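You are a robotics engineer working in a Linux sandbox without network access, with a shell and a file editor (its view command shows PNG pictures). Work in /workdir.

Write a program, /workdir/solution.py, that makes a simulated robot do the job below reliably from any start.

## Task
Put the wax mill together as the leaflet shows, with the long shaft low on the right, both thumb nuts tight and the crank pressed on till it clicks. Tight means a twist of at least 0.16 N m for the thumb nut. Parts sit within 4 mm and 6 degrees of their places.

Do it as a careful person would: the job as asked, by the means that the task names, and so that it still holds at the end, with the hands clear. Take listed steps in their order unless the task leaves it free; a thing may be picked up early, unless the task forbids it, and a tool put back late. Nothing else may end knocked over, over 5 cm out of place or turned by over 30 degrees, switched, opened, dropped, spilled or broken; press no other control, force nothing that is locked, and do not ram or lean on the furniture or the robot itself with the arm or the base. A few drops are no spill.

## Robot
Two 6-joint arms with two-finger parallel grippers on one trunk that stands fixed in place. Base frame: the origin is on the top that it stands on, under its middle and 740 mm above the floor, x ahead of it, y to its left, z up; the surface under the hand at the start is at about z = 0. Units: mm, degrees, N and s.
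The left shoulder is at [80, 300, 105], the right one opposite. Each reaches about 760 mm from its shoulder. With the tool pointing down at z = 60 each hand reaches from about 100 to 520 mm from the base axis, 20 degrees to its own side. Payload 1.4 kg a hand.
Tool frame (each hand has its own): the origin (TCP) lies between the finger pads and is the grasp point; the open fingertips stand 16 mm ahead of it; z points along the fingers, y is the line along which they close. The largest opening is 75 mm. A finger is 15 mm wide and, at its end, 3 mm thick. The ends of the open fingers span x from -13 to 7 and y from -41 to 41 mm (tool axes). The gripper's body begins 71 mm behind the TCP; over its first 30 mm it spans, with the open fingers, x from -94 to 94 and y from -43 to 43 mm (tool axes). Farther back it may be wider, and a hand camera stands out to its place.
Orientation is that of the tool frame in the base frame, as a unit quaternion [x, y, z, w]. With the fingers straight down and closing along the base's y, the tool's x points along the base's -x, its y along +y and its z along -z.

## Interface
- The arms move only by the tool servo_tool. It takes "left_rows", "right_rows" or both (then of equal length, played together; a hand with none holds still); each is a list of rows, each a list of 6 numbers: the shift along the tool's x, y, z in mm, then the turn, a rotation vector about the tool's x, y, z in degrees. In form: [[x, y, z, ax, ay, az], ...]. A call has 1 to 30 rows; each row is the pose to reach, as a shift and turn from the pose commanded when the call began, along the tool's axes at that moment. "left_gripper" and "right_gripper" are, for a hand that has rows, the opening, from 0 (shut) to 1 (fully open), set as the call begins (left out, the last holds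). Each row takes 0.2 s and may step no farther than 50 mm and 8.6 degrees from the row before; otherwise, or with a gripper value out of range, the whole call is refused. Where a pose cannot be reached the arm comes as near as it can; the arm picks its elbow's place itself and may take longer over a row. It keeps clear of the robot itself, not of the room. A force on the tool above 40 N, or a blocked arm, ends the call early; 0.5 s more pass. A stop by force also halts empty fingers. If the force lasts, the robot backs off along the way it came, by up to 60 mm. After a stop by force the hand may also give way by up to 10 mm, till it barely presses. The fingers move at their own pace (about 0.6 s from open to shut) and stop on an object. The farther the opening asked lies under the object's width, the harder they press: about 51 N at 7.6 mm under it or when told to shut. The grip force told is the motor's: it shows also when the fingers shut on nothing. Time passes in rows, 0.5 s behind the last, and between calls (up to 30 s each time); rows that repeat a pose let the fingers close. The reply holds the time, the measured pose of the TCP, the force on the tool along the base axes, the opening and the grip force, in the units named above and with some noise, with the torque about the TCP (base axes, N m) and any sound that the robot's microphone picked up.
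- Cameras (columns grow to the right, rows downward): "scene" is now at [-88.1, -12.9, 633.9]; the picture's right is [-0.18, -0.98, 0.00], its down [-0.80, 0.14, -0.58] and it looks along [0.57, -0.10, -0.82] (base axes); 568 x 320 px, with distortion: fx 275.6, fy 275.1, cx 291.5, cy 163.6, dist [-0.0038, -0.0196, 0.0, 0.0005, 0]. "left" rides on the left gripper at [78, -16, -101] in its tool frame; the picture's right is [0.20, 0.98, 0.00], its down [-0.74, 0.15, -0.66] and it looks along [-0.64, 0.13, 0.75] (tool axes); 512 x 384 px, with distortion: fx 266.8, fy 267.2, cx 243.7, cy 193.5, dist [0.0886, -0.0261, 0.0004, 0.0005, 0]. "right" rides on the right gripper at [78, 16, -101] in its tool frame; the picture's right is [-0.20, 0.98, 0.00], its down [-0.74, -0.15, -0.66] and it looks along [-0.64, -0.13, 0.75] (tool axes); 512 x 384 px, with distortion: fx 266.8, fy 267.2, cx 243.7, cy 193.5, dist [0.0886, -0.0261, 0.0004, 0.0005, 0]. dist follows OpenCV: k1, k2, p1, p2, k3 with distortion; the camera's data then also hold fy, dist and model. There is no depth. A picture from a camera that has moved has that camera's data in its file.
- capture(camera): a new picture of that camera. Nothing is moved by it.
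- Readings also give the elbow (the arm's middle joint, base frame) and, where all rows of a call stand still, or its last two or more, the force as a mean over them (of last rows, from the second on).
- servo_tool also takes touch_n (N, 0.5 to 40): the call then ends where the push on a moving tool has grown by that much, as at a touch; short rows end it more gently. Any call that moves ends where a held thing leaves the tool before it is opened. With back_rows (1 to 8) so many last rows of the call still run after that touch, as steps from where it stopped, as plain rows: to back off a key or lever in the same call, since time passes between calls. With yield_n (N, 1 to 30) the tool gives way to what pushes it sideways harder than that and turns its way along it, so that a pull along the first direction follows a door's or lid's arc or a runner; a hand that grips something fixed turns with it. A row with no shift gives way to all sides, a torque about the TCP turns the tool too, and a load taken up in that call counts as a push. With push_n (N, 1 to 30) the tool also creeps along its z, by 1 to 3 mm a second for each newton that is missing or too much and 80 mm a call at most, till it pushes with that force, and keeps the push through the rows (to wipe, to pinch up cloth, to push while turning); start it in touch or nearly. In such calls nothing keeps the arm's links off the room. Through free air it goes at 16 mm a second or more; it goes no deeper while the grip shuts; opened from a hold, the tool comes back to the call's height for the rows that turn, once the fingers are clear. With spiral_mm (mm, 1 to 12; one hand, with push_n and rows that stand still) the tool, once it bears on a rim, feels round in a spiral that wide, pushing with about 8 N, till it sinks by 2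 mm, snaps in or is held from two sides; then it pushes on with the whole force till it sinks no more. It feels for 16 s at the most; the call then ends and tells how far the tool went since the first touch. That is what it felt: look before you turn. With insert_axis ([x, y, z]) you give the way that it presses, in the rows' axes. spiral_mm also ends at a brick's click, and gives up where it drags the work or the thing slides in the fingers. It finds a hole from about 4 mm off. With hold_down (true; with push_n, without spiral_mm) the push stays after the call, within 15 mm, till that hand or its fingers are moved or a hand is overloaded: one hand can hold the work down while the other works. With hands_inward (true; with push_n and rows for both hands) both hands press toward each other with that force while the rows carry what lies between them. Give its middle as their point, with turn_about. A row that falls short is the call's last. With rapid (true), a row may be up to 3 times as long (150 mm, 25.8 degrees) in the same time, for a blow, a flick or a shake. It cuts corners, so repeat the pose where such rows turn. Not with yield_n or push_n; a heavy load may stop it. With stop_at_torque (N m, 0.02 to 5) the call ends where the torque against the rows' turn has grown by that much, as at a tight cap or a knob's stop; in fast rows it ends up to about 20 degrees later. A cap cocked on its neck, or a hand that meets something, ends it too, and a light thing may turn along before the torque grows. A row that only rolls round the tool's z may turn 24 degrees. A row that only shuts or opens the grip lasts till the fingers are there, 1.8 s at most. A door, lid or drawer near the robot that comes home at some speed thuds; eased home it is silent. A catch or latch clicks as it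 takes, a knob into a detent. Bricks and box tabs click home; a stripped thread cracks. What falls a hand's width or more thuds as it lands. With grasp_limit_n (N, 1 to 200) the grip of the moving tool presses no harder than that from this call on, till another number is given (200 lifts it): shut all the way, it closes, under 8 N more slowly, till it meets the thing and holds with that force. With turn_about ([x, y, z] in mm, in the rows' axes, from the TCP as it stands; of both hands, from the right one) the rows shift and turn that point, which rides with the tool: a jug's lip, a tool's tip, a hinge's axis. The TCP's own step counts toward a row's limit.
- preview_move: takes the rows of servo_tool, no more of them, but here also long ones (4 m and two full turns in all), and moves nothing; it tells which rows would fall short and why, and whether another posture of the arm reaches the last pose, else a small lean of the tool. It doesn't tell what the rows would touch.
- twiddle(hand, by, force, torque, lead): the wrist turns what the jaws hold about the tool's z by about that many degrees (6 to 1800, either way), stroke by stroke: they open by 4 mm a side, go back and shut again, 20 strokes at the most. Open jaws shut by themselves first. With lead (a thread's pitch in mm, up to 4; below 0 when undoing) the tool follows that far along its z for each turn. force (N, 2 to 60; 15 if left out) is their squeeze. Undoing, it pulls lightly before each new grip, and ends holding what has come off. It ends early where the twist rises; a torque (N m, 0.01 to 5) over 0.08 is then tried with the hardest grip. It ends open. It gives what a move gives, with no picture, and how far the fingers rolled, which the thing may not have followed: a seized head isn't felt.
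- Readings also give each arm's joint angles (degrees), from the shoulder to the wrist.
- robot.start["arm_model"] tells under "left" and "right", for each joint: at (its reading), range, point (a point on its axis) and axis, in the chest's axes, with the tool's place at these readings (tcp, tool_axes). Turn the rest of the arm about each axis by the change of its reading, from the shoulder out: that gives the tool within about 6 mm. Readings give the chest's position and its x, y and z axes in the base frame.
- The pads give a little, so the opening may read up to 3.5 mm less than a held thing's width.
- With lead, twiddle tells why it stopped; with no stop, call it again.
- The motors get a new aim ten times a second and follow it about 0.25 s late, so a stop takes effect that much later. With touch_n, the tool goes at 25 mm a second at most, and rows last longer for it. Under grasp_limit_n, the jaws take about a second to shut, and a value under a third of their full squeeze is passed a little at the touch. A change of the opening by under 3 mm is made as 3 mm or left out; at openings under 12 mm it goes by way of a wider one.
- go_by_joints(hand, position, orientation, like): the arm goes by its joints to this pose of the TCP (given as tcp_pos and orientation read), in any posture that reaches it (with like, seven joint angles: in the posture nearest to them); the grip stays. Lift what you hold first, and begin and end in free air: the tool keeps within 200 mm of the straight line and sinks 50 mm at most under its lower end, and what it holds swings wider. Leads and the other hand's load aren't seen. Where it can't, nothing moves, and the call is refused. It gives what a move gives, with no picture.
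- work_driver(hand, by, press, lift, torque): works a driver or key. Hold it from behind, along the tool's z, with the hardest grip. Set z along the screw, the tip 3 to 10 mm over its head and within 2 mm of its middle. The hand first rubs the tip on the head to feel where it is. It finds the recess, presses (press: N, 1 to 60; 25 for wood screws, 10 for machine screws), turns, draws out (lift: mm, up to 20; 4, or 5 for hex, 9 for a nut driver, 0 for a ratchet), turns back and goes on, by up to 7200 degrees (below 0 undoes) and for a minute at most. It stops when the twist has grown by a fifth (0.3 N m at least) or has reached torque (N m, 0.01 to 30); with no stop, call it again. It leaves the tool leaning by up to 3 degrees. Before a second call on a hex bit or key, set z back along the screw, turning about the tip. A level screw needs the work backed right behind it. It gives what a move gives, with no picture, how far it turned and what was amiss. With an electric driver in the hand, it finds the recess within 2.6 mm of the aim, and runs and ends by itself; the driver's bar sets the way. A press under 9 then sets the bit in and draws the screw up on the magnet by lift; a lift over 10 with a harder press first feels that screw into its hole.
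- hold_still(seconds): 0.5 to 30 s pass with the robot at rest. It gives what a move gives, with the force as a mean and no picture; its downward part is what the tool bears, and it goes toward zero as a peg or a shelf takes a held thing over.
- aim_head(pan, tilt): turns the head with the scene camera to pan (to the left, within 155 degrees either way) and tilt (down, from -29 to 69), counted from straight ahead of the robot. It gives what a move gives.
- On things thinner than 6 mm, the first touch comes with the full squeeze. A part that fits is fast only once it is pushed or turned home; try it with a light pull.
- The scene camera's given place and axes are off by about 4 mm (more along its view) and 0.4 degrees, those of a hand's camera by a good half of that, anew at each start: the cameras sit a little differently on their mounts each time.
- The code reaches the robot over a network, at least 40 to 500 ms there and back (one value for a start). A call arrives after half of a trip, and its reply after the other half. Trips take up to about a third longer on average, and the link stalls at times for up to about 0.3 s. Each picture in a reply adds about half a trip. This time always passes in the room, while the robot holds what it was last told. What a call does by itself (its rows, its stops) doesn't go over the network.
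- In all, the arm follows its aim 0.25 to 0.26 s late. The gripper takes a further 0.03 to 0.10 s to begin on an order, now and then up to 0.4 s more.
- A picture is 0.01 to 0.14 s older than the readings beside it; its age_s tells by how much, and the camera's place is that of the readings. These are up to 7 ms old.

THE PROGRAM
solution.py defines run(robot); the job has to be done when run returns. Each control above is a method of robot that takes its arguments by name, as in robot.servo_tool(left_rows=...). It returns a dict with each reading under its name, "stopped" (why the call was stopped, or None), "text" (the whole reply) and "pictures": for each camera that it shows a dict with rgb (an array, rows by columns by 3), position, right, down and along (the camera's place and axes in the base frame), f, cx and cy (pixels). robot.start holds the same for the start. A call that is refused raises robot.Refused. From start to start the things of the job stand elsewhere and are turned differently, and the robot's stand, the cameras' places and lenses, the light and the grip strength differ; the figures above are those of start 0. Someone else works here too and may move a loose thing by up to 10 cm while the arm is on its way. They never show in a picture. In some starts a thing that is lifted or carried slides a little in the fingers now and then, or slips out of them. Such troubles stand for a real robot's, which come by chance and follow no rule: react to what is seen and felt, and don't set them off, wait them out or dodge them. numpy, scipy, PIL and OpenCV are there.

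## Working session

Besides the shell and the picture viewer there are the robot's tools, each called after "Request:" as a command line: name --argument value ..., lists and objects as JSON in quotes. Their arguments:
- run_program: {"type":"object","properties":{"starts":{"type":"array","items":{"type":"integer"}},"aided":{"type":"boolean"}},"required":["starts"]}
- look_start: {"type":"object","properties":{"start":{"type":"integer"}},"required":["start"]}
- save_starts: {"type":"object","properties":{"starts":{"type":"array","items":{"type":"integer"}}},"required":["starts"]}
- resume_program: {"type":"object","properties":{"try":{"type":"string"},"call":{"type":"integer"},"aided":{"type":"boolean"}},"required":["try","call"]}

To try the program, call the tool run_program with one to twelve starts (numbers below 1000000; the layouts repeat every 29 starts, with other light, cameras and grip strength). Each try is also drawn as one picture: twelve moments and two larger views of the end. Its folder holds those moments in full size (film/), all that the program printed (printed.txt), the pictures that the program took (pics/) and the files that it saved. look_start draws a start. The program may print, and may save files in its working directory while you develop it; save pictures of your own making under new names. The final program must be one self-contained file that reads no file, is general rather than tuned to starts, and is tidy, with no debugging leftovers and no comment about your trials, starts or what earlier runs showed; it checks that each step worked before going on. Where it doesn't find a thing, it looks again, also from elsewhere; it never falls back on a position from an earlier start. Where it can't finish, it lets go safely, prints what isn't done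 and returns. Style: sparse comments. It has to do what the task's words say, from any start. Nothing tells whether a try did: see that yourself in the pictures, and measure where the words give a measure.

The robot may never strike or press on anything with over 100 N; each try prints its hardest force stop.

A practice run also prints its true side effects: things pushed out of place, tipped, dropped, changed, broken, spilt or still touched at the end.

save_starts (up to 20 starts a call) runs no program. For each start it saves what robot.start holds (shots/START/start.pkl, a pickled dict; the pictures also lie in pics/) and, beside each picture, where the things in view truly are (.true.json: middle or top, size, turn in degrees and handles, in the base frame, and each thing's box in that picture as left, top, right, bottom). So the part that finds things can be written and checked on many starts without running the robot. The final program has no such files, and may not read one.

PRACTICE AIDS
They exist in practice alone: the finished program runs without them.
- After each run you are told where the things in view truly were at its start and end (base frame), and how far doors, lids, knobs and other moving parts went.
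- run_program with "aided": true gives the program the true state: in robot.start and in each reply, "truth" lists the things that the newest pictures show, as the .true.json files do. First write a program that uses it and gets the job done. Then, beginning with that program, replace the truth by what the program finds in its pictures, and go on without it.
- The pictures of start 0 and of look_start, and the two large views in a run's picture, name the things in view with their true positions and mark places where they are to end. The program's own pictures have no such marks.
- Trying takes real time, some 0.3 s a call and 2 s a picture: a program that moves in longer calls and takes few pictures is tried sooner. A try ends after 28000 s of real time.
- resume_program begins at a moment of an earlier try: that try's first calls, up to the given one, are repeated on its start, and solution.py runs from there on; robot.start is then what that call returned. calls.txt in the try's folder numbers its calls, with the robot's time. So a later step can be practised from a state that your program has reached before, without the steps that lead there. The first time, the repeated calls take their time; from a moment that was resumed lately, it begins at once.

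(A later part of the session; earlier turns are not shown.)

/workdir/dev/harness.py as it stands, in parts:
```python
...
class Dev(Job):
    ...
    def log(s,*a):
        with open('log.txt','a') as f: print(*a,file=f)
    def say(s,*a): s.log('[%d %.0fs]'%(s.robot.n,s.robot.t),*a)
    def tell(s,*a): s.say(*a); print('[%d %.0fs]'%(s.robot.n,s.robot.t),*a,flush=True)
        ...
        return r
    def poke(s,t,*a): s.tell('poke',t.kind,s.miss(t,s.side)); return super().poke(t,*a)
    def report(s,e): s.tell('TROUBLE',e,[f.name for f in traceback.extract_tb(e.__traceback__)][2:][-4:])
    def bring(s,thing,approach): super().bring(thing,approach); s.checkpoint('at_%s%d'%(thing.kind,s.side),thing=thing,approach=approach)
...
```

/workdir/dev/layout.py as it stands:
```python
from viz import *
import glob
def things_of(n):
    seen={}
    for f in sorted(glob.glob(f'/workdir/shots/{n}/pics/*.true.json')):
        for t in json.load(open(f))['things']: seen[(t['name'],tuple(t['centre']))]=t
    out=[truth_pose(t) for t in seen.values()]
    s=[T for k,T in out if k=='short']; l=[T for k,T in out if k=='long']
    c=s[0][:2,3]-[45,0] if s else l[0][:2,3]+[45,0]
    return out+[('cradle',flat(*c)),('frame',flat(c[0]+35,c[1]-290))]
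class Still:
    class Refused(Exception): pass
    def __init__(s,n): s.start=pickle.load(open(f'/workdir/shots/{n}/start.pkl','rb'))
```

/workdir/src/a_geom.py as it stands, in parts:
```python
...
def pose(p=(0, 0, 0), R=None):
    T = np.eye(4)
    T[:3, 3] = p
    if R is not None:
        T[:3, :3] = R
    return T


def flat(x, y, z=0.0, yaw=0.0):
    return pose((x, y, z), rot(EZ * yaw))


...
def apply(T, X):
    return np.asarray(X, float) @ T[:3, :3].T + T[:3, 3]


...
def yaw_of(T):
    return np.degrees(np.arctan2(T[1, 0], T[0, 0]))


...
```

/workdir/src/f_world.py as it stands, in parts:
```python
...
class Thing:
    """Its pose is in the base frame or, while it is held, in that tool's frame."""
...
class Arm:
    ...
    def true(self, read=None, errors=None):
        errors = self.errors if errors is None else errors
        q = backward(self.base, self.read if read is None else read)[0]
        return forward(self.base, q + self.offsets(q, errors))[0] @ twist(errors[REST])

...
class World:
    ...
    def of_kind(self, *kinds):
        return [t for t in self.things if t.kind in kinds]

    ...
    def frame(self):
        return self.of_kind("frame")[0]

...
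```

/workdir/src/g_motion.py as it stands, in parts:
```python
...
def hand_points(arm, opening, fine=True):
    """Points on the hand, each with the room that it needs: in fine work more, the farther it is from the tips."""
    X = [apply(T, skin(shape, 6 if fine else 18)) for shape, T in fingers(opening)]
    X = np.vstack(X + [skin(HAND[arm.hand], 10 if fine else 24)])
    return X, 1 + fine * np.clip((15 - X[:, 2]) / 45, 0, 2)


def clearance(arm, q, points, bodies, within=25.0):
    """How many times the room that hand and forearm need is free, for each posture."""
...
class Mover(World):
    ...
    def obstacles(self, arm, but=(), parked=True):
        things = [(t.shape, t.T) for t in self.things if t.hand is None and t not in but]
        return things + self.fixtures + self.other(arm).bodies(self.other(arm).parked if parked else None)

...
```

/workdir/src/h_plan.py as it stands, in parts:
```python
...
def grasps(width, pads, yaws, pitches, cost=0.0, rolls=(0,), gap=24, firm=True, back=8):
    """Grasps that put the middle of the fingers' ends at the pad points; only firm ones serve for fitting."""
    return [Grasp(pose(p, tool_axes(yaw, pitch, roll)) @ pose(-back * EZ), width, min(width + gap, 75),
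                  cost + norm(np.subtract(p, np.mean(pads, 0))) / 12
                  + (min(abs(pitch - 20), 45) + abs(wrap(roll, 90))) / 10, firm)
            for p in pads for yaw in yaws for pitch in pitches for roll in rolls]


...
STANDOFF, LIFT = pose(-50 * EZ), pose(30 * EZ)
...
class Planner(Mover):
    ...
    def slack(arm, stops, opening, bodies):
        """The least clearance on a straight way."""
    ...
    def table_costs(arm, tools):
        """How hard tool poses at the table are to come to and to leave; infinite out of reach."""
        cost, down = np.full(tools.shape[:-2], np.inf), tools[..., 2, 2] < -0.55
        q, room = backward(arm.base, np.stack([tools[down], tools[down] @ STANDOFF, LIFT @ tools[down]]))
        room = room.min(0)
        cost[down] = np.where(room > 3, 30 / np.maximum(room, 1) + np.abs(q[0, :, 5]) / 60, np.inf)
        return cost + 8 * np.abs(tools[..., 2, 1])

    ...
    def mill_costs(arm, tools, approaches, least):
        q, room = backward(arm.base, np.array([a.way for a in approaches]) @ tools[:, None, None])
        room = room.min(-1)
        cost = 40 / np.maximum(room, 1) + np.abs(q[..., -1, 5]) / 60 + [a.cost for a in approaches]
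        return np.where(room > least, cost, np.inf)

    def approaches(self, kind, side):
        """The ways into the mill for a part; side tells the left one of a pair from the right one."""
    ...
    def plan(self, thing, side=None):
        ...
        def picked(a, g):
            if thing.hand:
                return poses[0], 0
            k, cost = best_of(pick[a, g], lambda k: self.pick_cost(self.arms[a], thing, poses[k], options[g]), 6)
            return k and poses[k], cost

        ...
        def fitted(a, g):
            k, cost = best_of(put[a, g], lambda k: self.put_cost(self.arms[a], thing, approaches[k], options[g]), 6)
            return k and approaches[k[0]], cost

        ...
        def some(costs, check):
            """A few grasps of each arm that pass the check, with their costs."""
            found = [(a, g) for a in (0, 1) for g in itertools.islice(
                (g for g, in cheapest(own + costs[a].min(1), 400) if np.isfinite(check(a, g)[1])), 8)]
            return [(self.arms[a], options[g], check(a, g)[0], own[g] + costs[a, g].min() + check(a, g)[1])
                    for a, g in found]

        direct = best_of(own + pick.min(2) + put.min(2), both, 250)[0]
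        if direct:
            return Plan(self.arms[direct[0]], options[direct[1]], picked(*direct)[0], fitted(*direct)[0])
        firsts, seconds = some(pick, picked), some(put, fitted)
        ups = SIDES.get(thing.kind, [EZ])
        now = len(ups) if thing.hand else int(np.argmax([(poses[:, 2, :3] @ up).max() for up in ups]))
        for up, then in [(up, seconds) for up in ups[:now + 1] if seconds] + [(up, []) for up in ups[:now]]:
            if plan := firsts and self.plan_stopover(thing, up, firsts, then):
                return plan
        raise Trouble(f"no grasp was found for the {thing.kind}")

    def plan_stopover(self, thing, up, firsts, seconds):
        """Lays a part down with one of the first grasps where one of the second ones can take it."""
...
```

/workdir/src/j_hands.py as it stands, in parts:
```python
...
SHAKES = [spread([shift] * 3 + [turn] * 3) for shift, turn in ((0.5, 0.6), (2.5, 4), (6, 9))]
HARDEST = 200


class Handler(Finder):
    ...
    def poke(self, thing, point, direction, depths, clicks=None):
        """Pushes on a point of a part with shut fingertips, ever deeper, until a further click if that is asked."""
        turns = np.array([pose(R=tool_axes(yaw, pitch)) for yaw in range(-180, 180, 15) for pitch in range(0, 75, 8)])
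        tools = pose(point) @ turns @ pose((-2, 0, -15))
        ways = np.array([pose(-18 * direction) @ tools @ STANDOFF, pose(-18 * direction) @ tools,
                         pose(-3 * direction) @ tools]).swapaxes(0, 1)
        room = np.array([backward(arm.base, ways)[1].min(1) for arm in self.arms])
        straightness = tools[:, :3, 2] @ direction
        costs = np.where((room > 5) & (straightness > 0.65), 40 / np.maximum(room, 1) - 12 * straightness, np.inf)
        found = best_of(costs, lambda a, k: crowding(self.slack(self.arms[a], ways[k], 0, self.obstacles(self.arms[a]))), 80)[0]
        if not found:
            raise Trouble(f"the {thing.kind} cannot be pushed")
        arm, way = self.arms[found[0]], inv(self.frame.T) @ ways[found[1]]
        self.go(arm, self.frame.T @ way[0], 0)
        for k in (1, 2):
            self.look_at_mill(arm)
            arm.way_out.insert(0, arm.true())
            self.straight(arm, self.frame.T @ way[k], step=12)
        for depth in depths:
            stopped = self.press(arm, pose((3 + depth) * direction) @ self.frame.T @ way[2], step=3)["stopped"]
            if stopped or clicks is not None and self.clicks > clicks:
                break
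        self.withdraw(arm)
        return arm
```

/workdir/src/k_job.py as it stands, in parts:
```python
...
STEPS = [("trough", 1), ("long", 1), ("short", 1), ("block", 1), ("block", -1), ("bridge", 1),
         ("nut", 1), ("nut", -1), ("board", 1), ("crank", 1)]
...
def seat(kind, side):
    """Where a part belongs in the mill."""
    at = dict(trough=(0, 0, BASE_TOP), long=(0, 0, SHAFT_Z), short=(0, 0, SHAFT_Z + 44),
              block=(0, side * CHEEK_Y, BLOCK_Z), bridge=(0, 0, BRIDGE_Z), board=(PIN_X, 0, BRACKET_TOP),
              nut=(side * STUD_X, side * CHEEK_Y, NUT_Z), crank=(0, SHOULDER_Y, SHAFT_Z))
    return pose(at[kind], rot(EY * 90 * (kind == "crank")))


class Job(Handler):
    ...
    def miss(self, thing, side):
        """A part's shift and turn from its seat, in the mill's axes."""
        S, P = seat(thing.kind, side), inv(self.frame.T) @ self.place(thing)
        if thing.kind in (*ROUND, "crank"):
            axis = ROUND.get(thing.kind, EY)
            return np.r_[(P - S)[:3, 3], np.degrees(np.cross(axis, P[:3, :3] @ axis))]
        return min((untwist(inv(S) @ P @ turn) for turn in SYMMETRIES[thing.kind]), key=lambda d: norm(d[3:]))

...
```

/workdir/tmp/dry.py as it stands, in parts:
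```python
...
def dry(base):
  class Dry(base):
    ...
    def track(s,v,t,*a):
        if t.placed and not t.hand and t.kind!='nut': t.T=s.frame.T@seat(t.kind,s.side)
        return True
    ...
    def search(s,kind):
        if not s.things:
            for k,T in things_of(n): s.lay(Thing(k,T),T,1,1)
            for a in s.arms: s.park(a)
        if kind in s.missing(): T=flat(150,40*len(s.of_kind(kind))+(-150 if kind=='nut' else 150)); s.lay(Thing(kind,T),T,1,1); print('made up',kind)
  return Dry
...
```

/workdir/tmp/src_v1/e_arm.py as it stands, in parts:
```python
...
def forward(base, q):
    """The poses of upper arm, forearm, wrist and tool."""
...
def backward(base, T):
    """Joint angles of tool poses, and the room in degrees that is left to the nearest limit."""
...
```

```bash
cd /workdir; python3 - <<'E'
def sub(f,a,b,n=1):
    s=open(f).read(); assert s.count(a)>=1,(f,a); open(f,'w').write(s.replace(a,b) if n==0 else s.replace(a,b,n))
sub('src/j_hands.py','''        tools = pose(point) @ turns @ pose((-2, 0, -15))
''','''        tools = np.array([pose(point - max(apply(T, FINGERTIP), key=lambda p: p @ direction)) @ T for T in turns])
''')
sub('src/j_hands.py','HARDEST = 200\n','HARDEST, FINGERTIP = 200, box((-3.5, 7), (-2.2, 0, 2.2), [15])\n')
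sub('src/j_hands.py','pose(-3 * direction) @ tools','pose(-4 * direction) @ tools')
sub('src/j_hands.py','(3 + depth)','(4 + depth)')
sub('dev/harness.py',"return super().poke(t,*a)","arm=super().poke(t,*a); s.say('poked with',arm.hand,arm.true()[:3,2].round(2).tolist()); return arm")
sub('dev/harness.py',"def poke(s,t,*a): s.tell('poke',t.kind,s.miss(t,s.side)); ","def poke(s,t,*a):\n        s.tell('poke',t.kind,s.miss(t,s.side)); ")
E
cat > tmp/dryall.sh <<'E'
for n in $@; do ./py tmp/dry.py "[$n]" | grep -v "torque\|made up\|poke crank"; grep "plan.*hop\|plan board\|plan crank\|poked" tmp/dry/log.txt | cut -d' ' -f3- | awk 'NR%2==0 || /hop|poked/' | cut -c1-150; done
E
time bash tmp/dryall.sh 0 1 2 3 4 5 6 7 8 9
```

```text
start 0
[226 336s] end
17 s
plan board right w 48 pad [-0.  31.5 12.4] z [0.0, 0.34, -0.94] final c6.3
plan crank right w 26 pad [ 57.7 -51.1   2.3] z [0.0, 0.42, -0.91] final c3.3
poked with right [0.21, 0.8, -0.56]
start 1
[130 184s] TROUBLE no grasp was found for the nut ['fetch', 'pick', 'plan', 'plan']
[130 184s] TROUBLE no grasp was found for the nut ['fetch', 'pick', 'plan', 'plan']
[201 304s] TROUBLE no grasp was found for the crank ['fetch', 'pick', 'plan', 'plan']
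[201 304s] TROUBLE no grasp was found for the crank ['fetch', 'pick', 'plan', 'plan']
[201 304s] TROUBLE no grasp was found for the crank ['fetch', 'pick', 'plan', 'plan']
[201 304s] TROUBLE no grasp was found for the crank ['fetch', 'pick', 'plan', 'plan']
[201 304s] TROUBLE no grasp was found for the crank ['fetch', 'pick', 'plan', 'plan']
[201 304s] TROUBLE no grasp was found for the crank ['fetch', 'pick', 'plan', 'plan']
[201 304s] TROUBLE no grasp was found for the crank ['fetch', 'pick', 'plan', 'plan']
[201 304s] TROUBLE no grasp was found for the crank ['fetch', 'pick', 'plan', 'plan']
[201 304s] GAVE UP ('crank', 1)
[202 308s] end
49 s
plan trough left w 3 pad [-27.5   0.   37. ] z [0.0, 0.5, -0.87] hop [165.  70.]
plan trough left w 3 pad [-27.5  -0.8  38.3] z [0.0, 0.5, -0.87] hop [165.  70.]
plan board right w 48 pad [-0.  -0.5 12.4] z [0.0, 0.34, -0.94] final c6.3
start 2
[246 363s] end
24 s
plan block left w 27 pad [ 0.  0. 25.] z [0.17, 0.0, -0.98] hop [445. 315.]
plan block left w 27 pad [-0.3  0.  26.5] z [0.17, 0.0, -0.98] hop [445. 315.]
plan nut left w 30 pad [-2.1  0.  12.1] z [0.71, 0.0, -0.71] hop [ 165. -245.]
plan nut left w 30 pad [-3.2  0.  13.2] z [0.71, 0.0, -0.71] hop [ 165. -245.]
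plan board right w 48 pad [-0.  -0.8 12.3] z [0.0, 0.5, -0.87] final c6.3
plan crank right w 26 pad [ 57.7 -51.1   2.3] z [0.0, 0.42, -0.91] final c3.3
poked with right [0.23, 0.87, -0.44]
start 3
[203 310s] TROUBLE no grasp was found for the crank ['fetch', 'pick', 'plan', 'plan']
[203 310s] TROUBLE no grasp was found for the crank ['fetch', 'pick', 'plan', 'plan']
[203 310s] TROUBLE no grasp was found for the crank ['fetch', 'pick', 'plan', 'plan']
[203 310s] TROUBLE no grasp was found for the crank ['fetch', 'pick', 'plan', 'plan']
[203 310s] TROUBLE no grasp was found for the crank ['fetch', 'pick', 'plan', 'plan']
[203 310s] TROUBLE no grasp was found for the crank ['fetch', 'pick', 'plan', 'plan']
[203 310s] TROUBLE no grasp was found for the crank ['fetch', 'pick', 'plan', 'plan']
[203 310s] TROUBLE no grasp was found for the crank ['fetch', 'pick', 'plan', 'plan']
[203 310s] GAVE UP ('crank', 1)
[204 314s] end
27 s
plan block right w 27 pad [ 0.  0. 20.] z [0.26, 0.2, -0.94] hop [ 375. -210.]
plan block right w 27 pad [-0.4 -0.3 21.4] z [0.26, 0.2, -0.94] hop [ 375. -210.]
plan board right w 48 pad [-0.  47.1 12.2] z [0.0, 0.57, -0.82] final c7.3
start 4
[147 217s] TROUBLE no grasp was found for the nut ['fetch', 'pick', 'plan', 'plan']
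[147 217s] TROUBLE no grasp was found for the nut ['fetch', 'pick', 'plan', 'plan']
[190 284s] TROUBLE no grasp was found for the crank ['fetch', 'pick', 'plan', 'plan']
[190 284s] TROUBLE no grasp was found for the crank ['fetch', 'pick', 'plan', 'plan']
[190 284s] TROUBLE no grasp was found for the crank ['fetch', 'pick', 'plan', 'plan']
[190 284s] TROUBLE no grasp was found for the crank ['fetch', 'pick', 'plan', 'plan']
[190 284s] TROUBLE no grasp was found for the crank ['fetch', 'pick', 'plan', 'plan']
[190 284s] TROUBLE no grasp was found for the crank ['fetch', 'pick', 'plan', 'plan']
[190 284s] TROUBLE no grasp was found for the crank ['fetch', 'pick', 'plan', 'plan']
[190 284s] TROUBLE no grasp was found for the crank ['fetch', 'pick', 'plan', 'plan']
[190 284s] GAVE UP ('crank', 1)
[191 288s] end
21 s
plan board right w 48 pad [-0.  -0.5 12.4] z [0.0, 0.34, -0.94] final c6.3
start 5
[242 380s] end
24 s
plan block right w 27 pad [ 0.  0. 25.] z [0.71, 0.0, -0.71] hop [200. -35.]
plan block right w 27 pad [-1.1  0.  26.1] z [0.71, 0.0, -0.71] hop [200. -35.]
plan board left w 48 pad [-0.  -0.5 12.4] z [0.0, 0.34, -0.94] final c6.3
plan crank right w 26 pad [ 57.7 -51.1   2.3] z [0.0, 0.42, -0.91] final c3.3
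poked with right [0.23, 0.87, -0.44]
start 6
[142 211s] TROUBLE no grasp was found for the nut ['fetch', 'pick', 'plan', 'plan']
[142 211s] TROUBLE no grasp was found for the nut ['fetch', 'pick', 'plan', 'plan']
[213 333s] TROUBLE no grasp was found for the crank ['fetch', 'pick', 'plan', 'plan']
[213 333s] TROUBLE no grasp was found for the crank ['fetch', 'pick', 'plan', 'plan']
[213 333s] TROUBLE no grasp was found for the crank ['fetch', 'pick', 'plan', 'plan']
[213 333s] TROUBLE no grasp was found for the crank ['fetch', 'pick', 'plan', 'plan']
[213 333s] TROUBLE no grasp was found for the crank ['fetch', 'pick', 'plan', 'plan']
[213 333s] TROUBLE no grasp was found for the crank ['fetch', 'pick', 'plan', 'plan']
[213 333s] TROUBLE no grasp was found for the crank ['fetch', 'pick', 'plan', 'plan']
[213 333s] TROUBLE no grasp was found for the crank ['fetch', 'pick', 'plan', 'plan']
[213 333s] GAVE UP ('crank', 1)
[214 337s] end
33 s
plan block right w 27 pad [ 0.  0. 25.] z [0.26, 0.0, -0.97] hop [ 445. -280.]
plan block right w 27 pad [-0.4  0.  26.4] z [0.26, 0.0, -0.97] hop [ 445. -280.]
plan block right w 26 pad [-0.   6.4 20.2] z [0.0, 0.79, -0.61] hop [ 445. -245.]
plan block right w 26 pad [-0.   5.2 21.1] z [0.0, 0.79, -0.61] hop [ 445. -245.]
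plan board right w 48 pad [-0.  -0.5 12.4] z [0.0, 0.34, -0.94] final c6.3
start 7
[238 368s] end
22 s
plan block right w 26 pad [-0.   7.2 20.8] z [0.0, 0.38, -0.92] hop [235.  35.]
plan block right w 26 pad [-0.   6.7 22.2] z [0.0, 0.38, -0.92] hop [200.   0.]
plan board left w 48 pad [-0.  -0.6 12.4] z [0.0, 0.42, -0.91] final c6.3
plan crank right w 26 pad [ 57.7 -51.1   2.3] z [0.0, 0.42, -0.91] final c3.3
poked with right [0.23, 0.87, -0.44]
start 8
[262 411s] end
41 s
plan trough left w 3 pad [-8.  56.5 35. ] z [-0.71, 0.0, -0.71] hop [ 305. -140.]
plan trough left w 3 pad [-6.9 56.5 36.1] z [-0.71, 0.0, -0.71] hop [ 305. -140.]
plan block right w 27 pad [ 0.  0. 25.] z [0.17, 0.0, -0.98] hop [130. -35.]
plan block right w 27 pad [-0.3  0.  26.5] z [0.17, 0.0, -0.98] hop [130. -35.]
plan nut right w 30 pad [ 0.   0.  14.5] z [0.34, 0.0, -0.94] hop [ 270. -175.]
plan nut right w 30 pad [-0.5  0.  15.9] z [0.34, 0.0, -0.94] hop [ 270. -175.]
plan board right w 48 pad [-0.  -0.5 12.4] z [0.0, 0.34, -0.94] final c6.3
plan crank right w 26 pad [ 57.7 -51.1   2.3] z [0.0, 0.42, -0.91] final c3.3
poked with right [0.23, 0.87, -0.44]
start 9
[236 354s] end
21 s
plan board right w 48 pad [ 0. 70. 12.] z [0.0, 0.71, -0.71] hop [165.   0.]
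plan board right w 48 pad [-0.  68.9 13.1] z [0.0, 0.71, -0.71] hop [165.   0.]
plan board left w 48 pad [-0.  -0.5 12.4] z [0.0, 0.34, -0.94] final c6.3
plan crank right w 26 pad [ 57.7 -51.1   2.3] z [0.0, 0.42, -0.91] final c3.3
poked with right [0.21, 0.8, -0.56]
real	4m44.172s
user	4m39.732s
sys	0m1.946s
```

```bash
cd /workdir; cat > tmp/t7.py <<'E'
from layout import *
from h_plan import *
for n in range(20):
    th=things_of(n); F=[T for k,T in th if k=='frame'][0]
    print(n,'F',F[:2,3],' '.join('%s(%d,%d,%d)'%(k[:3],*T[:2,3],yaw_of(T)) for k,T in th if k in('crank','nut','block','board','bridge','trough')))
E
./py tmp/t7.py; time ./py tmp/t.py "range(20)" crank,nut | cut -c1-200 | grep "FAIL\|via"
```

```text
0 F [348. -50.] tro(485,151,-9) blo(258,-195,-106) blo(189,30,-34) bri(447,-315,-1) boa(451,-98,164) nut(344,-466,-156) cra(301,-246,-26)
1 F [348.   0.] tro(534,35,102) blo(174,-251,-114) blo(365,-481,-106) bri(461,-222,23) boa(188,-113,-112) nut(384,-364,-129) cra(279,-231,17)
2 F [348.  50.] tro(484,143,-84) blo(163,-45,-56) bri(440,-223,-6) boa(207,85,156) nut(159,-271,-19) cra(234,-153,24)
3 F [348. -50.] tro(492,251,-14) blo(381,-185,-21) blo(328,-411,129) bri(170,-144,-2) boa(527,-36,121) nut(160,-480,94) cra(328,-277,39)
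4 F [348. -50.] tro(508,247,-119) blo(375,-251,-105) blo(203,-109,-76) bri(366,-523,131) boa(522,-37,-5) nut(140,-292,155) cra(277,-314,3)
5 F [348.  50.] tro(508,269,-70) blo(179,-143,122) blo(352,-87,-140) bri(453,-223,179) boa(473,104,160) nut(180,-276,167) nut(246,-364,72) cra(329,-226,-3)
6 F [ 298. -100.] tro(527,144,-70) blo(329,-242,142) blo(410,-182,-159) bri(317,-560,-14) boa(162,-109,170) nut(71,-491,6) cra(300,-335,1)
7 F [348.  50.] tro(471,348,-93) blo(459,-8,-17) blo(384,-283,1) bri(490,-188,-174) boa(554,130,-111) nut(299,-267,104) cra(217,-139,23)
8 F [348.  50.] tro(644,99,125) blo(195,124,-56) blo(135,28,68) bri(431,-399,133) boa(466,-78,168) nut(285,-335,-29) nut(156,-445,-67) cra(362,-200,-20)
9 F [348. -50.] tro(510,120,-119) blo(134,-179,72) blo(416,-220,-18) bri(418,-538,129) boa(536,-27,-105) nut(357,-408,-174) nut(156,-447,-78) cra(343,-274,-9)
10 F [348.  50.] tro(463,158,-24) blo(466,-18,-125) blo(420,-361,-84) bri(429,-216,178) boa(148,19,-140) nut(218,-314,40) nut(272,-375,0) cra(219,-201,16)
11 F [298. 100.] tro(468,245,161) blo(271,-78,-128) blo(283,-284,-1) bri(411,-283,166) boa(434,23,174) nut(196,-107,-12) nut(135,-197,-74) cra(251,-173,13)
12 F [298. 100.] tro(486,362,-28) blo(185,-167,-174) blo(286,-62,88) bri(355,-341,-82) boa(471,167,-149) nut(-17,-154,135) nut(215,-330,-118) cra(134,-44,-5)
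13 F [348. -50.] tro(497,206,72) blo(148,-49,69) blo(145,-138,-55) bri(474,-270,-16) boa(587,-43,-119) nut(147,-492,59) cra(172,-182,-6)
14 F [348. 100.] tro(598,338,-58) blo(116,24,-22) blo(318,-101,122) bri(443,-239,10) boa(185,122,173) nut(158,-268,14) nut(330,-325,52) cra(167,-129,10)
15 F [348.  50.] tro(524,184,89) blo(205,-113,-176) blo(471,-126,-94) bri(428,-250,-180) boa(199,89,155) nut(340,-355,99) cra(296,-106,4)
16 F [ 298. -100.] tro(420,74,-168) blo(225,-261,76) blo(306,-316,-170) bri(407,-396,157) boa(432,-159,-178) nut(-7,-446,36) nut(152,-508,-71) cra(161,-330,8)
17 F [ 298. -100.] tro(448,-26,105) blo(89,-117,1) blo(60,-566,-126) bri(419,-396,-180) boa(426,-207,-179) nut(47,-492,-177) cra(271,-280,-37)
18 F [348.  50.] tro(584,216,120) blo(205,141,173) blo(135,-463,153) bri(441,-202,176) boa(134,29,8) nut(84,-178,155) nut(391,-426,33) cra(278,-197,3)
19 F [348.   0.] tro(517,244,166) blo(281,-294,162) blo(225,-16,125) bri(469,-276,4) boa(566,65,173) nut(358,-324,-28) nut(385,-522,95) cra(259,-126,-21)
1 (348,0) nut     384 -364 -129:  r w30 pad(0,0) pitch20 room 55/47 crowd 0.3/0.0 via 200,-35 | l w30 pad(0,0) pitch40 room 39/15 crowd 0.3/0.0 c0.0 2.6s
2 (348,50) nut     159 -271  -19:  l w30 pad(-2,0) pitch45 room 39/52 crowd 2.2/0.5 via 165,-245 | l w30 pad(0,0) pitch45 room 55/18 crowd 0.3/0.0 c0.0 2.2s
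3 (348,-50) crank   328 -277   39:  FAIL 0.7s
4 (348,-50) nut     140 -292  155:  FAIL 1.2s
8 (348,50) nut     285 -335  -29:  r w30 pad(0,0) pitch20 room 33/36 crowd 0.3/0.0 via 270,-175 | l w30 pad(0,0) pitch45 room 67/18 crowd 0.3/0.0 c0.0 1.3s
12 (298,100) nut     -17 -154  135:  r w30 pad(0,0) pitch15 room 27/35 crowd 0.9/0.0 via 235,-175 | l w30 pad(0,0) pitch40 room 64/14 crowd 0.3/0.0 c0.0 2.1s
14 (348,100) nut     158 -268   14:  l w30 pad(-2,0) pitch45 room 42/52 crowd 1.1/0.5 via 165,-245 | l w30 pad(0,0) pitch45 room 55/15 crowd 0.3/0.0 c0.0 1.8s
15 (348,50) nut     340 -355   99:  r w30 pad(0,0) pitch20 room 44/33 crowd 0.3/0.0 via 270,-210 | l w30 pad(0,0) pitch45 room 56/18 crowd 0.3/0.0 c0.0 0.9s
16 (298,-100) crank   161 -330    8:  r w26 pad(58,-49) pitch15 room 31/26 crowd 0.3/0.0 via 228,-338 | r w26 pad(58,-50) pitch20 room 23/25 crowd 0.3/0.3 c4.7 1.3s
19 (348,0) nut     358 -324  -28:  r w30 pad(0,0) pitch20 room 47/36 crowd 0.3/0.0 via 305,-280 | l w30 pad(0,0) pitch45 room 22/20 crowd 0.3/0.0 c0.0 2.0s
real	0m30.215s
user	0m29.905s
sys	0m0.118s
```

```bash
cd /workdir; cat > tmp/t8.py <<'E'
from layout import *
from k_job import *
n=4
W=Planner(Still(n))
for k,T in things_of(n):
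    if k in('frame','cradle','nut','crank','board'): W.lay(Thing(k,T),T,1,1)
for a in W.arms: a.read=forward(a.base,a.parked)[0]
t=W.of_kind('nut')[0]
for xy in [(140,-292),(135,-300),(150,-280),(125,-250)]:
  t.T=flat(*xy)
  for arm in W.arms:
    G=grasps(30,[(0,0,13)],range(0,360,10),range(-45,61,5),0,range(-30,31,10),10,False)
    tools=t.T@np.array([g.T for g in G]); c=W.table_costs(arm,tools); out=[]
    bodies=W.obstacles(arm,[t])
    idx=np.flatnonzero(np.isfinite(c))
    cl=np.concatenate([clearance(arm,backward(arm.base,tools[idx[k:k+50]])[0],hand_points(arm,40),bodies,12) for k in range(0,len(idx),50)])
    par=list(itertools.product(range(0,360,10),range(-45,61,5),range(-30,31,10)))
    for i in np.argsort(-cl+0.02*c[idx])[:5]:
        k=idx[i]; out.append('%s cl%.1f so%.1f c%.0f'%(par[k],cl[i],W.slack(arm,[tools[k]@STANDOFF,tools[k]@pose(-14*EZ)],40,bodies),c[k]))
    print(xy,arm.hand,len(idx),(cl>1).sum(),' | '.join(out))
E
./py tmp/t8.py
cat > tmp/t9.py <<'E'
from layout import *
from k_job import *
for F in [(348,-50),(348,0),(348,100),(298,-100),(298,100)]:
    W=Planner(Still(0)); F=flat(*F); W.lay(Thing('frame',F),F,1,1)
    for k,s in STEPS[:-1]: W.lay(Thing(k,None),F@seat(k,s),1,1)
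    t=Thing('crank',np.eye(4)); arm=W.arms[1]; A=W.approaches('crank',1)
    print(F[:2,3])
    for g,(p,pitch,roll) in zip(GRASPS['crank'],itertools.product((-50,-42),PITCHES,(-15,0,15,165,180,195))):
        if p!=-50 or roll not in(0,180) or pitch%10!=5: continue
        c=W.mill_costs(arm,g.T[None],A,4)[0]
        print('  ',pitch,roll,' '.join('%d:%.1f'%(-60+10*k,W.slack(arm,A[k].way@g.T,26,W.obstacles(arm))) for k in np.flatnonzero(np.isfinite(c))))
E
./py tmp/t9.py
```

```text
(140, -292) left 521 3 (40, -35, -10) cl1.9 so0.3 c10 | (40, -30, -10) cl1.8 so3.3 c10 | (40, -25, -10) cl1.3 so3.3 c11 | (230, 50, 10) cl-0.2 so3.3 c3 | (220, 50, 10) cl-0.2 so3.3 c4
(140, -292) right 2376 25 (310, -35, 0) cl2.3 so2.3 c3 | (310, -30, 0) cl2.0 so2.3 c3 | (300, -35, -10) cl1.9 so3.0 c5 | (310, -35, -10) cl1.9 so3.3 c5 | (340, -20, -10) cl1.9 so3.3 c4
(135, -300) left 465 2 (40, -35, -10) cl1.9 so2.0 c11 | (40, -30, -10) cl1.8 so3.3 c12 | (40, -25, -10) cl0.3 so3.0 c13 | (220, 50, 10) cl-0.2 so3.3 c4 | (30, -35, -20) cl-1.1 so1.0 c6
(135, -300) right 2301 15 (300, -35, 0) cl2.0 so2.0 c3 | (300, -35, -10) cl1.9 so3.0 c5 | (310, -35, -10) cl1.9 so3.3 c5 | (320, -35, -10) cl1.9 so2.2 c5 | (330, -20, -10) cl1.9 so2.0 c4
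(150, -280) left 607 4 (230, 50, 0) cl3.1 so2.3 c2 | (240, 50, 0) cl1.9 so3.3 c2 | (40, -25, -10) cl1.8 so3.3 c9 | (40, -30, -10) cl1.7 so0.7 c8 | (40, -20, -10) cl0.7 so3.0 c10
(150, -280) right 2503 42 (320, -25, 0) cl3.3 so3.3 c3 | (310, -30, 0) cl3.3 so3.0 c3 | (330, -25, 0) cl3.0 so2.3 c3 | (330, -20, 0) cl2.7 so3.3 c3 | (300, -35, 0) cl2.3 so2.3 c3
(125, -250) left 887 16 (250, 50, 0) cl3.1 so3.3 c1 | (240, 50, 0) cl3.1 so3.3 c1 | (230, 50, 0) cl3.1 so3.3 c2 | (220, 50, 0) cl3.1 so1.3 c2 | (240, 45, 0) cl3.1 so3.3 c1
(125, -250) right 2348 28 (340, -35, 0) cl3.0 so3.0 c3 | (350, -35, 0) cl2.3 so1.0 c3 | (350, -25, 0) cl2.0 so2.3 c3 | (340, -30, 0) cl2.0 so2.3 c3 | (10, -15, -10) cl2.0 so2.0 c4
[348. -50.]
   5 0 -60:-1.9 -50:-1.8 -40:-2.4 -30:-1.6 -20:-3.2 -10:-1.2 0:-2.0 10:-2.4
   5 180 130:-2.0 140:0.0 150:1.7 160:0.8 170:-2.4 180:-2.0 190:-1.2
   15 0 -60:0.0 -50:0.4 -40:-1.8 -30:-1.8 -20:-1.7 -10:-0.8 0:-1.2 10:0.0
   15 180 130:0.0 140:3.3 150:3.3 160:2.8 170:-0.7 180:-1.4 190:-1.5
   25 0 -60:3.3 -50:3.3 -40:2.2 -30:0.7 -20:1.5 -10:2.7 0:2.3 10:1.2
   25 180 130:2.0 140:3.3 150:3.3 160:3.3 170:1.2 180:0.7 190:0.7
   35 0 -60:3.3 -50:3.3 -40:3.3 -30:3.3 -20:3.3 -10:3.3 0:3.3 10:3.3
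   35 180 140:3.3 150:3.3 160:3.3 170:3.3 180:3.3 190:3.3
   45 0 -60:3.3 -50:3.3 -40:3.3 -30:3.3 -20:3.3 -10:3.3 0:3.3 10:3.3
   45 180 140:3.3 150:3.3 160:3.3 170:3.3 180:3.3 190:3.3
[348.   0.]
   5 0 -60:-1.9 -50:-1.8 -40:-2.4 -30:-1.6 -20:-3.2 -10:-1.2 0:-2.0
   5 180 120:-1.9 130:-2.0 140:0.0 150:1.7 160:0.8 170:-2.4 180:-2.0 190:-1.2
   15 0 -60:0.0 -50:0.4 -40:-1.8 -30:-1.8 -20:-1.7 -10:-0.8 0:-1.2 10:0.0
   15 180 130:0.0 140:3.3 150:3.3 160:2.8 170:-0.7 180:-1.4 190:-1.5
   25 0 -60:3.3 -50:3.3 -40:2.2 -30:0.7 -20:1.5 -10:2.7 0:2.3 10:1.2
   25 180 130:3.3 140:3.3 150:3.3 160:3.3 170:1.2 180:0.7 190:0.7
   35 0 -60:3.3 -50:3.3 -40:3.3 -30:3.3 -20:3.3 -10:3.3 0:3.3 10:3.3
   35 180 130:3.3 140:3.3 150:3.3 160:3.3 170:3.3 180:3.3 190:3.3
   45 0 -60:3.3 -50:3.3 -40:3.3 -30:3.3 -20:3.3 -10:3.3 0:3.3 10:3.3
   45 180 140:3.3 150:3.3 160:3.3 170:3.3 180:3.3 190:3.3 200:3.3
[348. 100.]
   5 0 -60:-1.9 -50:-1.8 -40:-2.4 -30:-1.6 -20:-3.2 -10:-1.2 0:-2.0
   5 180 100:1.0 110:-1.6 120:-1.9 130:-2.0 140:0.0 150:1.7 160:0.8 170:-2.4 180:-2.0 190:-1.2
   15 0 -60:0.0 -50:0.4 -40:-1.8 -30:-1.8 -20:-1.7 -10:-0.8 0:-1.2
   15 180 110:0.0 120:-1.2 130:0.0 140:3.3 150:3.3 160:2.8 170:-0.7 180:-1.4 190:-1.5
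   25 0 -60:3.3 -50:3.3 -40:2.2 -30:0.7 -20:1.5 -10:2.7 0:2.3 10:1.2
   25 180 110:2.7 120:2.3 130:3.3 140:3.3 150:3.3 160:3.3 170:1.2 180:0.7 190:0.7 200:2.7
   35 0 -60:3.3 -50:3.3 -40:3.3 -30:3.3 -20:3.3 -10:3.3 0:3.3 10:3.3 20:3.3
   35 180 120:3.3 130:3.3 140:3.3 150:3.3 160:3.3 170:3.3 180:3.3 190:3.3 200:3.3
   45 0 -60:3.3 -50:3.3 -40:3.3 -30:3.3 -20:3.3 -10:3.3 0:3.3 10:3.3 20:3.3 30:3.3
   45 180 130:3.3 140:3.3 150:3.3 160:3.3 170:3.3 180:3.3 190:3.3 200:3.3 210:3.3
[ 298. -100.]
   5 0 -60:-1.9 -50:-1.8 -40:-2.4 -30:-1.6 -20:-3.2 -10:-1.2 0:-2.0 10:-2.4
   5 180 130:-2.0 140:0.0 150:1.7 160:0.8 170:-2.4 180:-2.0 190:-1.2
   15 0 -60:0.0 -50:0.4 -40:-1.8 -30:-1.8 -20:-1.7 -10:-0.8 0:-1.2 10:0.0
   15 180 140:1.7 150:3.3 160:2.8 170:-0.7 180:-1.4 190:-1.5
   25 0 -60:3.3 -50:3.3 -40:2.2 -30:0.7 -20:1.5 -10:2.7 0:2.3 10:1.2
   25 180 140:1.3 150:3.3 160:3.3 170:1.2 180:0.7
   35 0 -60:3.3 -50:3.3 -40:3.3 -30:3.3 -20:3.3 -10:3.3 0:3.3 10:3.3
   35 180 170:3.3 180:3.3
   45 0 -10:3.3 0:3.3
   45 180 
[298. 100.]
   5 0 -60:-1.9 -50:-1.8 -40:-2.4 -30:-1.6 -20:-3.2 -10:-1.2 0:-2.0
   5 180 100:1.0 110:-1.6 120:-1.9 130:-2.0 140:0.0 150:1.7 160:0.8 170:-2.4 180:-2.0 190:-1.2
   15 0 -60:0.0 -50:0.4 -40:-1.8 -30:-1.8 -20:-1.7 -10:-0.8 0:-1.2 10:0.0
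   15 180 100:1.9 110:0.0 120:-1.2 130:0.0 140:3.3 150:3.3 160:2.8 170:-0.7 180:-1.4 190:-1.5 200:-0.8
   25 0 -60:3.3 -50:3.3 -40:2.2 -30:0.7 -20:1.5 -10:2.7 0:2.3 10:1.2 20:3.3
   25 180 120:2.3 130:3.3 140:3.3 150:3.3 160:3.3 170:1.2 180:0.7 190:0.7 200:2.7
   35 0 -60:3.3 -50:3.3 -40:3.3 -30:3.3 -20:3.3 -10:3.3 0:3.3 10:3.3 20:3.3 30:3.3
   35 180 130:3.3 140:3.3 150:3.3 160:3.3 170:3.3 180:3.3 190:3.3 200:3.3 210:3.3
   45 0 -60:3.3 -50:3.3 -40:3.3 -30:3.3 -20:3.3 -10:3.3 0:3.3 10:3.3 20:3.3 30:3.3 40:3.3
   45 180 140:3.3 150:3.3 160:3.3 170:3.3 180:3.3 190:3.3 200:3.3 210:3.3 220:3.3
```

```bash
cd /workdir; python3 - <<'E'
def sub(f,a,b,n=1):
    s=open(f).read(); assert s.count(a)>=1,(f,a); open(f,'w').write(s.replace(a,b) if n==0 else s.replace(a,b,n))
sub('src/h_plan.py','poses[k], options[g]), 6)','poses[k], options[g]), 36)')
sub('src/h_plan.py','approaches[k], options[g]), 6)','approaches[k], options[g]), 24)')
E
time ./py tmp/t.py "[1,2,3,4,6,14,16]" crank,nut | cut -c1-200
```

```text
1 (348,0) nut     384 -364 -129:  r w30 pad(0,0) pitch20 room 55/47 crowd 0.3/0.0 via 200,-35 | l w30 pad(0,0) pitch40 room 39/15 crowd 0.3/0.0 c0.0 2.6s
1 (348,0) crank   279 -231   17:  r w26 pad(58,-50) pitch20 room 14/34 crowd 0.3/0.3 c4.7 0.6s
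2 (348,50) nut     159 -271  -19:  l w30 pad(0,0) pitch45 room 31/18 crowd 0.3/0.0 c0.0 0.1s
2 (348,50) crank   234 -153   24:  r w26 pad(58,-50) pitch20 room 26/38 crowd 0.3/0.3 c4.7 0.3s
3 (348,-50) nut     160 -480   94:  r w30 pad(0,0) pitch45 room 20/9 crowd 0.3/0.0 c0.0 0.3s
3 (348,-50) crank   328 -277   39:  FAIL 0.7s
4 (348,-50) nut     140 -292  155:  r w30 pad(0,0) pitch-25 room 22/28 crowd 2.9/0.5 via 200,-210 | l w30 pad(0,0) pitch45 room 64/15 crowd 0.3/0.0 c0.0 4.7s
4 (348,-50) crank   277 -314    3:  r w26 pad(58,-50) pitch20 room 7/32 crowd 0.3/0.3 c4.7 0.7s
6 (298,-100) nut      71 -491    6:  r w30 pad(0,0) pitch40 room 21/14 crowd 0.3/0.0 c0.0 0.4s
6 (298,-100) crank   300 -335    1:  r w26 pad(58,-50) pitch20 room 6/25 crowd 0.3/0.3 c4.7 0.7s
14 (348,100) nut     158 -268   14:  l w30 pad(0,0) pitch45 room 35/15 crowd 0.3/0.0 c0.0 0.2s
14 (348,100) nut     330 -325   52:  r w30 pad(0,0) pitch45 room 16/18 crowd 0.3/0.0 c0.0 0.5s
14 (348,100) crank   167 -129   10:  r w26 pad(58,-50) pitch20 room 36/44 crowd 0.3/0.3 c4.7 0.5s
16 (298,-100) nut      -7 -446   36:  r w30 pad(0,0) pitch40 room 17/14 crowd 0.3/0.0 c0.0 0.3s
16 (298,-100) nut     152 -508  -71:  r w30 pad(0,0) pitch40 room 21/8 crowd 0.3/0.0 c0.0 0.4s
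16 (298,-100) crank   161 -330    8:  r w26 pad(58,-49) pitch15 room 31/26 crowd 0.3/0.0 via 228,-338 | r w26 pad(58,-50) pitch20 room 23/25 crowd 0.3/0.3 c4.7 1.3s
real	0m15.002s
user	0m14.771s
sys	0m0.119s
```

```bash
cd /workdir; python3 - <<'E'
def sub(f,a,b,n=1):
    s=open(f).read(); assert s.count(a)>=1,(f,a); open(f,'w').write(s.replace(a,b) if n==0 else s.replace(a,b,n))
sub('src/h_plan.py','''        firsts, seconds = some(pick, picked), some(put, fitted)
        ups = SIDES.get(thing.kind, [EZ])
        now = len(ups) if thing.hand else int(np.argmax([(poses[:, 2, :3] @ up).max() for up in ups]))
        for up, then in [(up, seconds) for up in ups[:now + 1] if seconds] + [(up, []) for up in ups[:now]]:
            if plan := firsts and self.plan_stopover(thing, up, firsts, then):
                return plan
''','''        firsts, ups = some(pick, picked), SIDES.get(thing.kind, [EZ])
        for up in ups:
            from_above = (up @ turns[:, :3, :3] @ tools[:, :3, 2].T).min(0) < -0.55
            seconds = some(np.where(from_above[:, None], put, np.inf), fitted)
            if plan := firsts and seconds and self.plan_stopover(thing, up, firsts, seconds):
                return plan
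        for up in ups[:len(ups) if thing.hand else np.argmax([(poses[:, 2, :3] @ up).max() for up in ups]) + 1]:
            if plan := firsts and self.plan_stopover(thing, up, firsts, []):
                return plan
''')
sub('tmp/dry.py',"T=flat(150,40*len(s.of_kind(kind))+(-150 if kind=='nut' else 150))","T=flat(420+45*len(s.of_kind(kind)),-520 if kind=='nut' else 450)")
sub('tmp/dry.py',"        if t.placed and not t.hand and t.kind!='nut': t.T","        if t.placed and not t.hand: t.T")
E
time ./py tmp/t.py "[3]" crank | cut -c1-200; (bash tmp/dryall.sh 1 3 4 6 10 11 12 13 14 15 16 17 18 19 | grep -v "plan.*hop\|poked\|plan crank\| end\|plan board")
```

```text
3 (348,-50) crank   328 -277   39:  r w6 pad(29,-21) pitch25 room 46/39 crowd 0.3/0.0 via 322,-271 | r w26 pad(58,-50) pitch20 room 40/32 crowd 0.3/0.3 c4.7 2.0s
start 1
44 s
start 3
25 s
start 4
25 s
start 6
25 s
start 10
20 s
start 11
28 s
start 12
24 s
start 13
21 s
start 14
24 s
start 15
20 s
start 16
20 s
start 17
24 s
start 18
24 s
start 19
[187 282s] TROUBLE no grasp was found for the board ['fetch', 'pick', 'plan', 'plan']
[187 282s] TROUBLE no grasp was found for the board ['fetch', 'pick', 'plan', 'plan']
[204 307s] TROUBLE no grasp was found for the crank ['fetch', 'pick', 'plan', 'plan']
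[204 307s] TROUBLE no grasp was found for the crank ['fetch', 'pick', 'plan', 'plan']
[204 307s] TROUBLE no grasp was found for the crank ['fetch', 'pick', 'plan', 'plan']
[204 307s] TROUBLE no grasp was found for the crank ['fetch', 'pick', 'plan', 'plan']
[204 307s] TROUBLE no grasp was found for the crank ['fetch', 'pick', 'plan', 'plan']
[204 307s] TROUBLE no grasp was found for the crank ['fetch', 'pick', 'plan', 'plan']
[204 307s] TROUBLE no grasp was found for the crank ['fetch', 'pick', 'plan', 'plan']
[204 307s] TROUBLE no grasp was found for the crank ['fetch', 'pick', 'plan', 'plan']
[204 307s] GAVE UP ('crank', 1)
33 s
real	0m2.707s
user	0m2.614s
sys	0m0.080s
```

```bash
cd /workdir; ./py tmp/t.py "range(20)" board,bridge,trough,block | cut -c1-220 | grep "FAIL\|via"; ./py tmp/t.py "[19]" crank; cat > tmp/t8.py <<'E'
from layout import *
from k_job import *
n=19
W=Planner(Still(n))
for k,T in things_of(n):
    if k in('frame','cradle','crank','board','leaflet'): W.lay(Thing(k,T),T,1,1); print(k,T[:2,3],yaw_of(T))
F=W.frame.T
for k,s in STEPS[:-2]: W.lay(Thing(k,None),F@seat(k,s),1,1)
for a in W.arms: a.read=forward(a.base,a.parked)[0]
t=W.of_kind('board')[0]
for arm in W.arms:
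    par=list(itertools.product(range(-70,71,14),(90,-90),range(-45,61,5),range(-18,19,6)))
    G=[grasps(48,[(0,y,12)],[a],[p],0,[r],14)[0] for y,a,p,r in par]
    tools=t.T@np.array([g.T for g in G]); c=W.table_costs(arm,tools); out=[]
    bodies=W.obstacles(arm,[t])
    idx=np.flatnonzero(np.isfinite(c))
    if not len(idx): print(arm.hand,'none'); continue
    cl=np.concatenate([clearance(arm,backward(arm.base,tools[idx[k:k+50]])[0],hand_points(arm,62),bodies,12) for k in range(0,len(idx),50)])
    for i in np.argsort(-cl+0.02*c[idx])[:8]:
        k=idx[i]; out.append('%s cl%.1f so%.1f c%.0f'%(par[k],cl[i],W.slack(arm,[tools[k]@STANDOFF,tools[k]@pose(-14*EZ)],62,bodies),c[k]))
    print(arm.hand,len(idx),(cl>1).sum(),' | '.join(out))
E
./py tmp/t8.py
```

```text
1 (348,0) trough  534   35  102:  l w3 pad(-28,0) pitch30 room 27/32 crowd 0.3/0.0 via 165,70 | l w3 pad(-28,4) pitch25 room 37/49 crowd 0.3/0.3 c1.6 18.8s
3 (348,-50) block   381 -185  -21:  r w27 pad(0,0) pitch15 room 54/36 crowd 0.8/0.0 via 375,-210 | r w27 pad(0,0) pitch45 room 29/20 crowd 0.3/0.0 c0.0 0.7s
5 (348,50) block   352  -87 -140:  r w27 pad(0,0) pitch45 room 35/28 crowd 0.3/0.0 via 200,-35 | l w27 pad(0,0) pitch35 room 49/22 crowd 0.3/0.0 c0.0 1.3s
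6 (298,-100) block   410 -182 -159:  r w27 pad(0,0) pitch15 room 44/36 crowd 1.8/0.0 via 445,-280 | r w27 pad(0,0) pitch40 room 46/17 crowd 0.3/0.0 c0.0 0.8s
6 (298,-100) block   329 -242  142:  r w26 pad(0,6) pitch53 room 23/23 crowd 0.3/5.1 via 445,-245 | r w27 pad(0,0) pitch35 room 55/20 crowd 0.3/0.0 c0.0 0.9s
7 (348,50) block   459   -8  -17:  r w26 pad(0,7) pitch22 room 30/42 crowd 0.3/0.0 via 200,-70 | l w27 pad(0,0) pitch35 room 54/22 crowd 0.3/0.0 c0.0 1.9s
8 (348,50) trough  644   99  125:  l w3 pad(-8,56) pitch45 room 27/61 crowd 0.3/0.0 via 305,-140 | r w3 pad(-28,-4) pitch25 room 44/48 crowd 0.3/0.3 c1.6 12.6s
8 (348,50) block   195  124  -56:  r w27 pad(0,0) pitch10 room 24/35 crowd 0.3/0.0 via 130,-35 | l w27 pad(0,0) pitch35 room 42/22 crowd 0.3/0.0 c0.0 0.9s
9 (348,-50) board   536  -27 -105:  r w48 pad(0,70) pitch45 room 18/40 crowd 0.3/0.7 via 165,0 | l w48 pad(0,0) pitch20 room 52/33 crowd 0.3/0.0 c6.3 2.7s
10 (348,50) block   466  -18 -125:  r w27 pad(0,0) pitch20 room 31/38 crowd 1.4/0.0 via 130,-70 | l w27 pad(0,0) pitch35 room 50/22 crowd 0.3/0.0 c0.0 0.8s
11 (298,100) block   271  -78 -128:  r w27 pad(0,0) pitch20 room 51/38 crowd 0.3/0.0 via 130,-70 | l w27 pad(0,0) pitch30 room 56/15 crowd 0.3/0.0 c0.0 0.9s
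11 (298,100) block   283 -284   -1:  r w27 pad(0,0) pitch20 room 34/38 crowd 0.3/0.0 via 130,-70 | l w27 pad(0,0) pitch40 room 44/17 crowd 0.3/0.0 c0.0 0.6s
12 (298,100) block   286  -62   88:  r w27 pad(0,0) pitch20 room 47/29 crowd 0.3/0.0 via 270,-105 | l w27 pad(0,0) pitch35 room 69/20 crowd 0.3/0.0 c0.0 1.4s
13 (348,-50) board   587  -43 -119:  l w48 pad(0,14) pitch45 room 15/35 crowd 3.1/0.7 via 165,-35 | l w48 pad(0,0) pitch20 room 54/33 crowd 0.3/0.0 c6.3 2.7s
18 (348,50) block   135 -463  153:  r w27 pad(0,0) pitch10 room 35/35 crowd 0.3/0.0 via 305,-420 | r w27 pad(0,0) pitch35 room 28/13 crowd 0.3/0.0 c0.0 0.7s
19 (348,0) board   566   65  173:  FAIL 1.1s
19 (348,0) crank   259 -126  -21:  r w26 pad(58,-50) pitch20 room 42/34 crowd 0.3/0.3 c4.7 0.5s
board [566.  65.] 173.00000000000003
crank [ 259.19 -126.06] -21.0
leaflet [ 662. -299.] 0.0
cradle [313. 290.] 0.0
frame [348.   0.] 0.0
left 449 4 (14, -90, -35, -6) cl1.1 so3.3 c9 | (28, -90, -35, -6) cl1.1 so3.3 c9 | (0, -90, -35, -6) cl1.1 so3.3 c10 | (42, -90, -35, -6) cl1.1 so3.3 c11 | (14, 90, 50, 6) cl-1.0 so3.3 c10 | (28, 90, 50, 6) cl-1.0 so3.3 c10 | (0, 90, 50, 6) cl-1.0 so3.3 c11 | (42, 90, 50, 6) cl-1.0 so3.3 c12
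right 113 6 (70, -90, 50, 0) cl2.1 so0.0 c2 | (56, -90, 50, 0) cl2.1 so1.0 c3 | (42, -90, 50, 0) cl2.1 so2.4 c4 | (70, -90, 45, 0) cl2.1 so1.0 c4 | (28, -90, 50, 0) cl2.1 so3.3 c7 | (56, -90, 45, 0) cl2.1 so2.4 c10 | (70, -90, 50, -6) cl-1.0 so1.4 c3 | (56, -90, 50, -6) cl-1.0 so3.1 c3
```

```bash
cd /workdir; ./py - <<'E'
import cv2
im=cv2.imread('/workdir/shots/19/pics/000_scene.png'); cv2.imwrite('/workdir/tmp/a.png',cv2.resize(im,None,fx=2,fy=2,interpolation=cv2.INTER_CUBIC))
E
```

```text
(no output)
```

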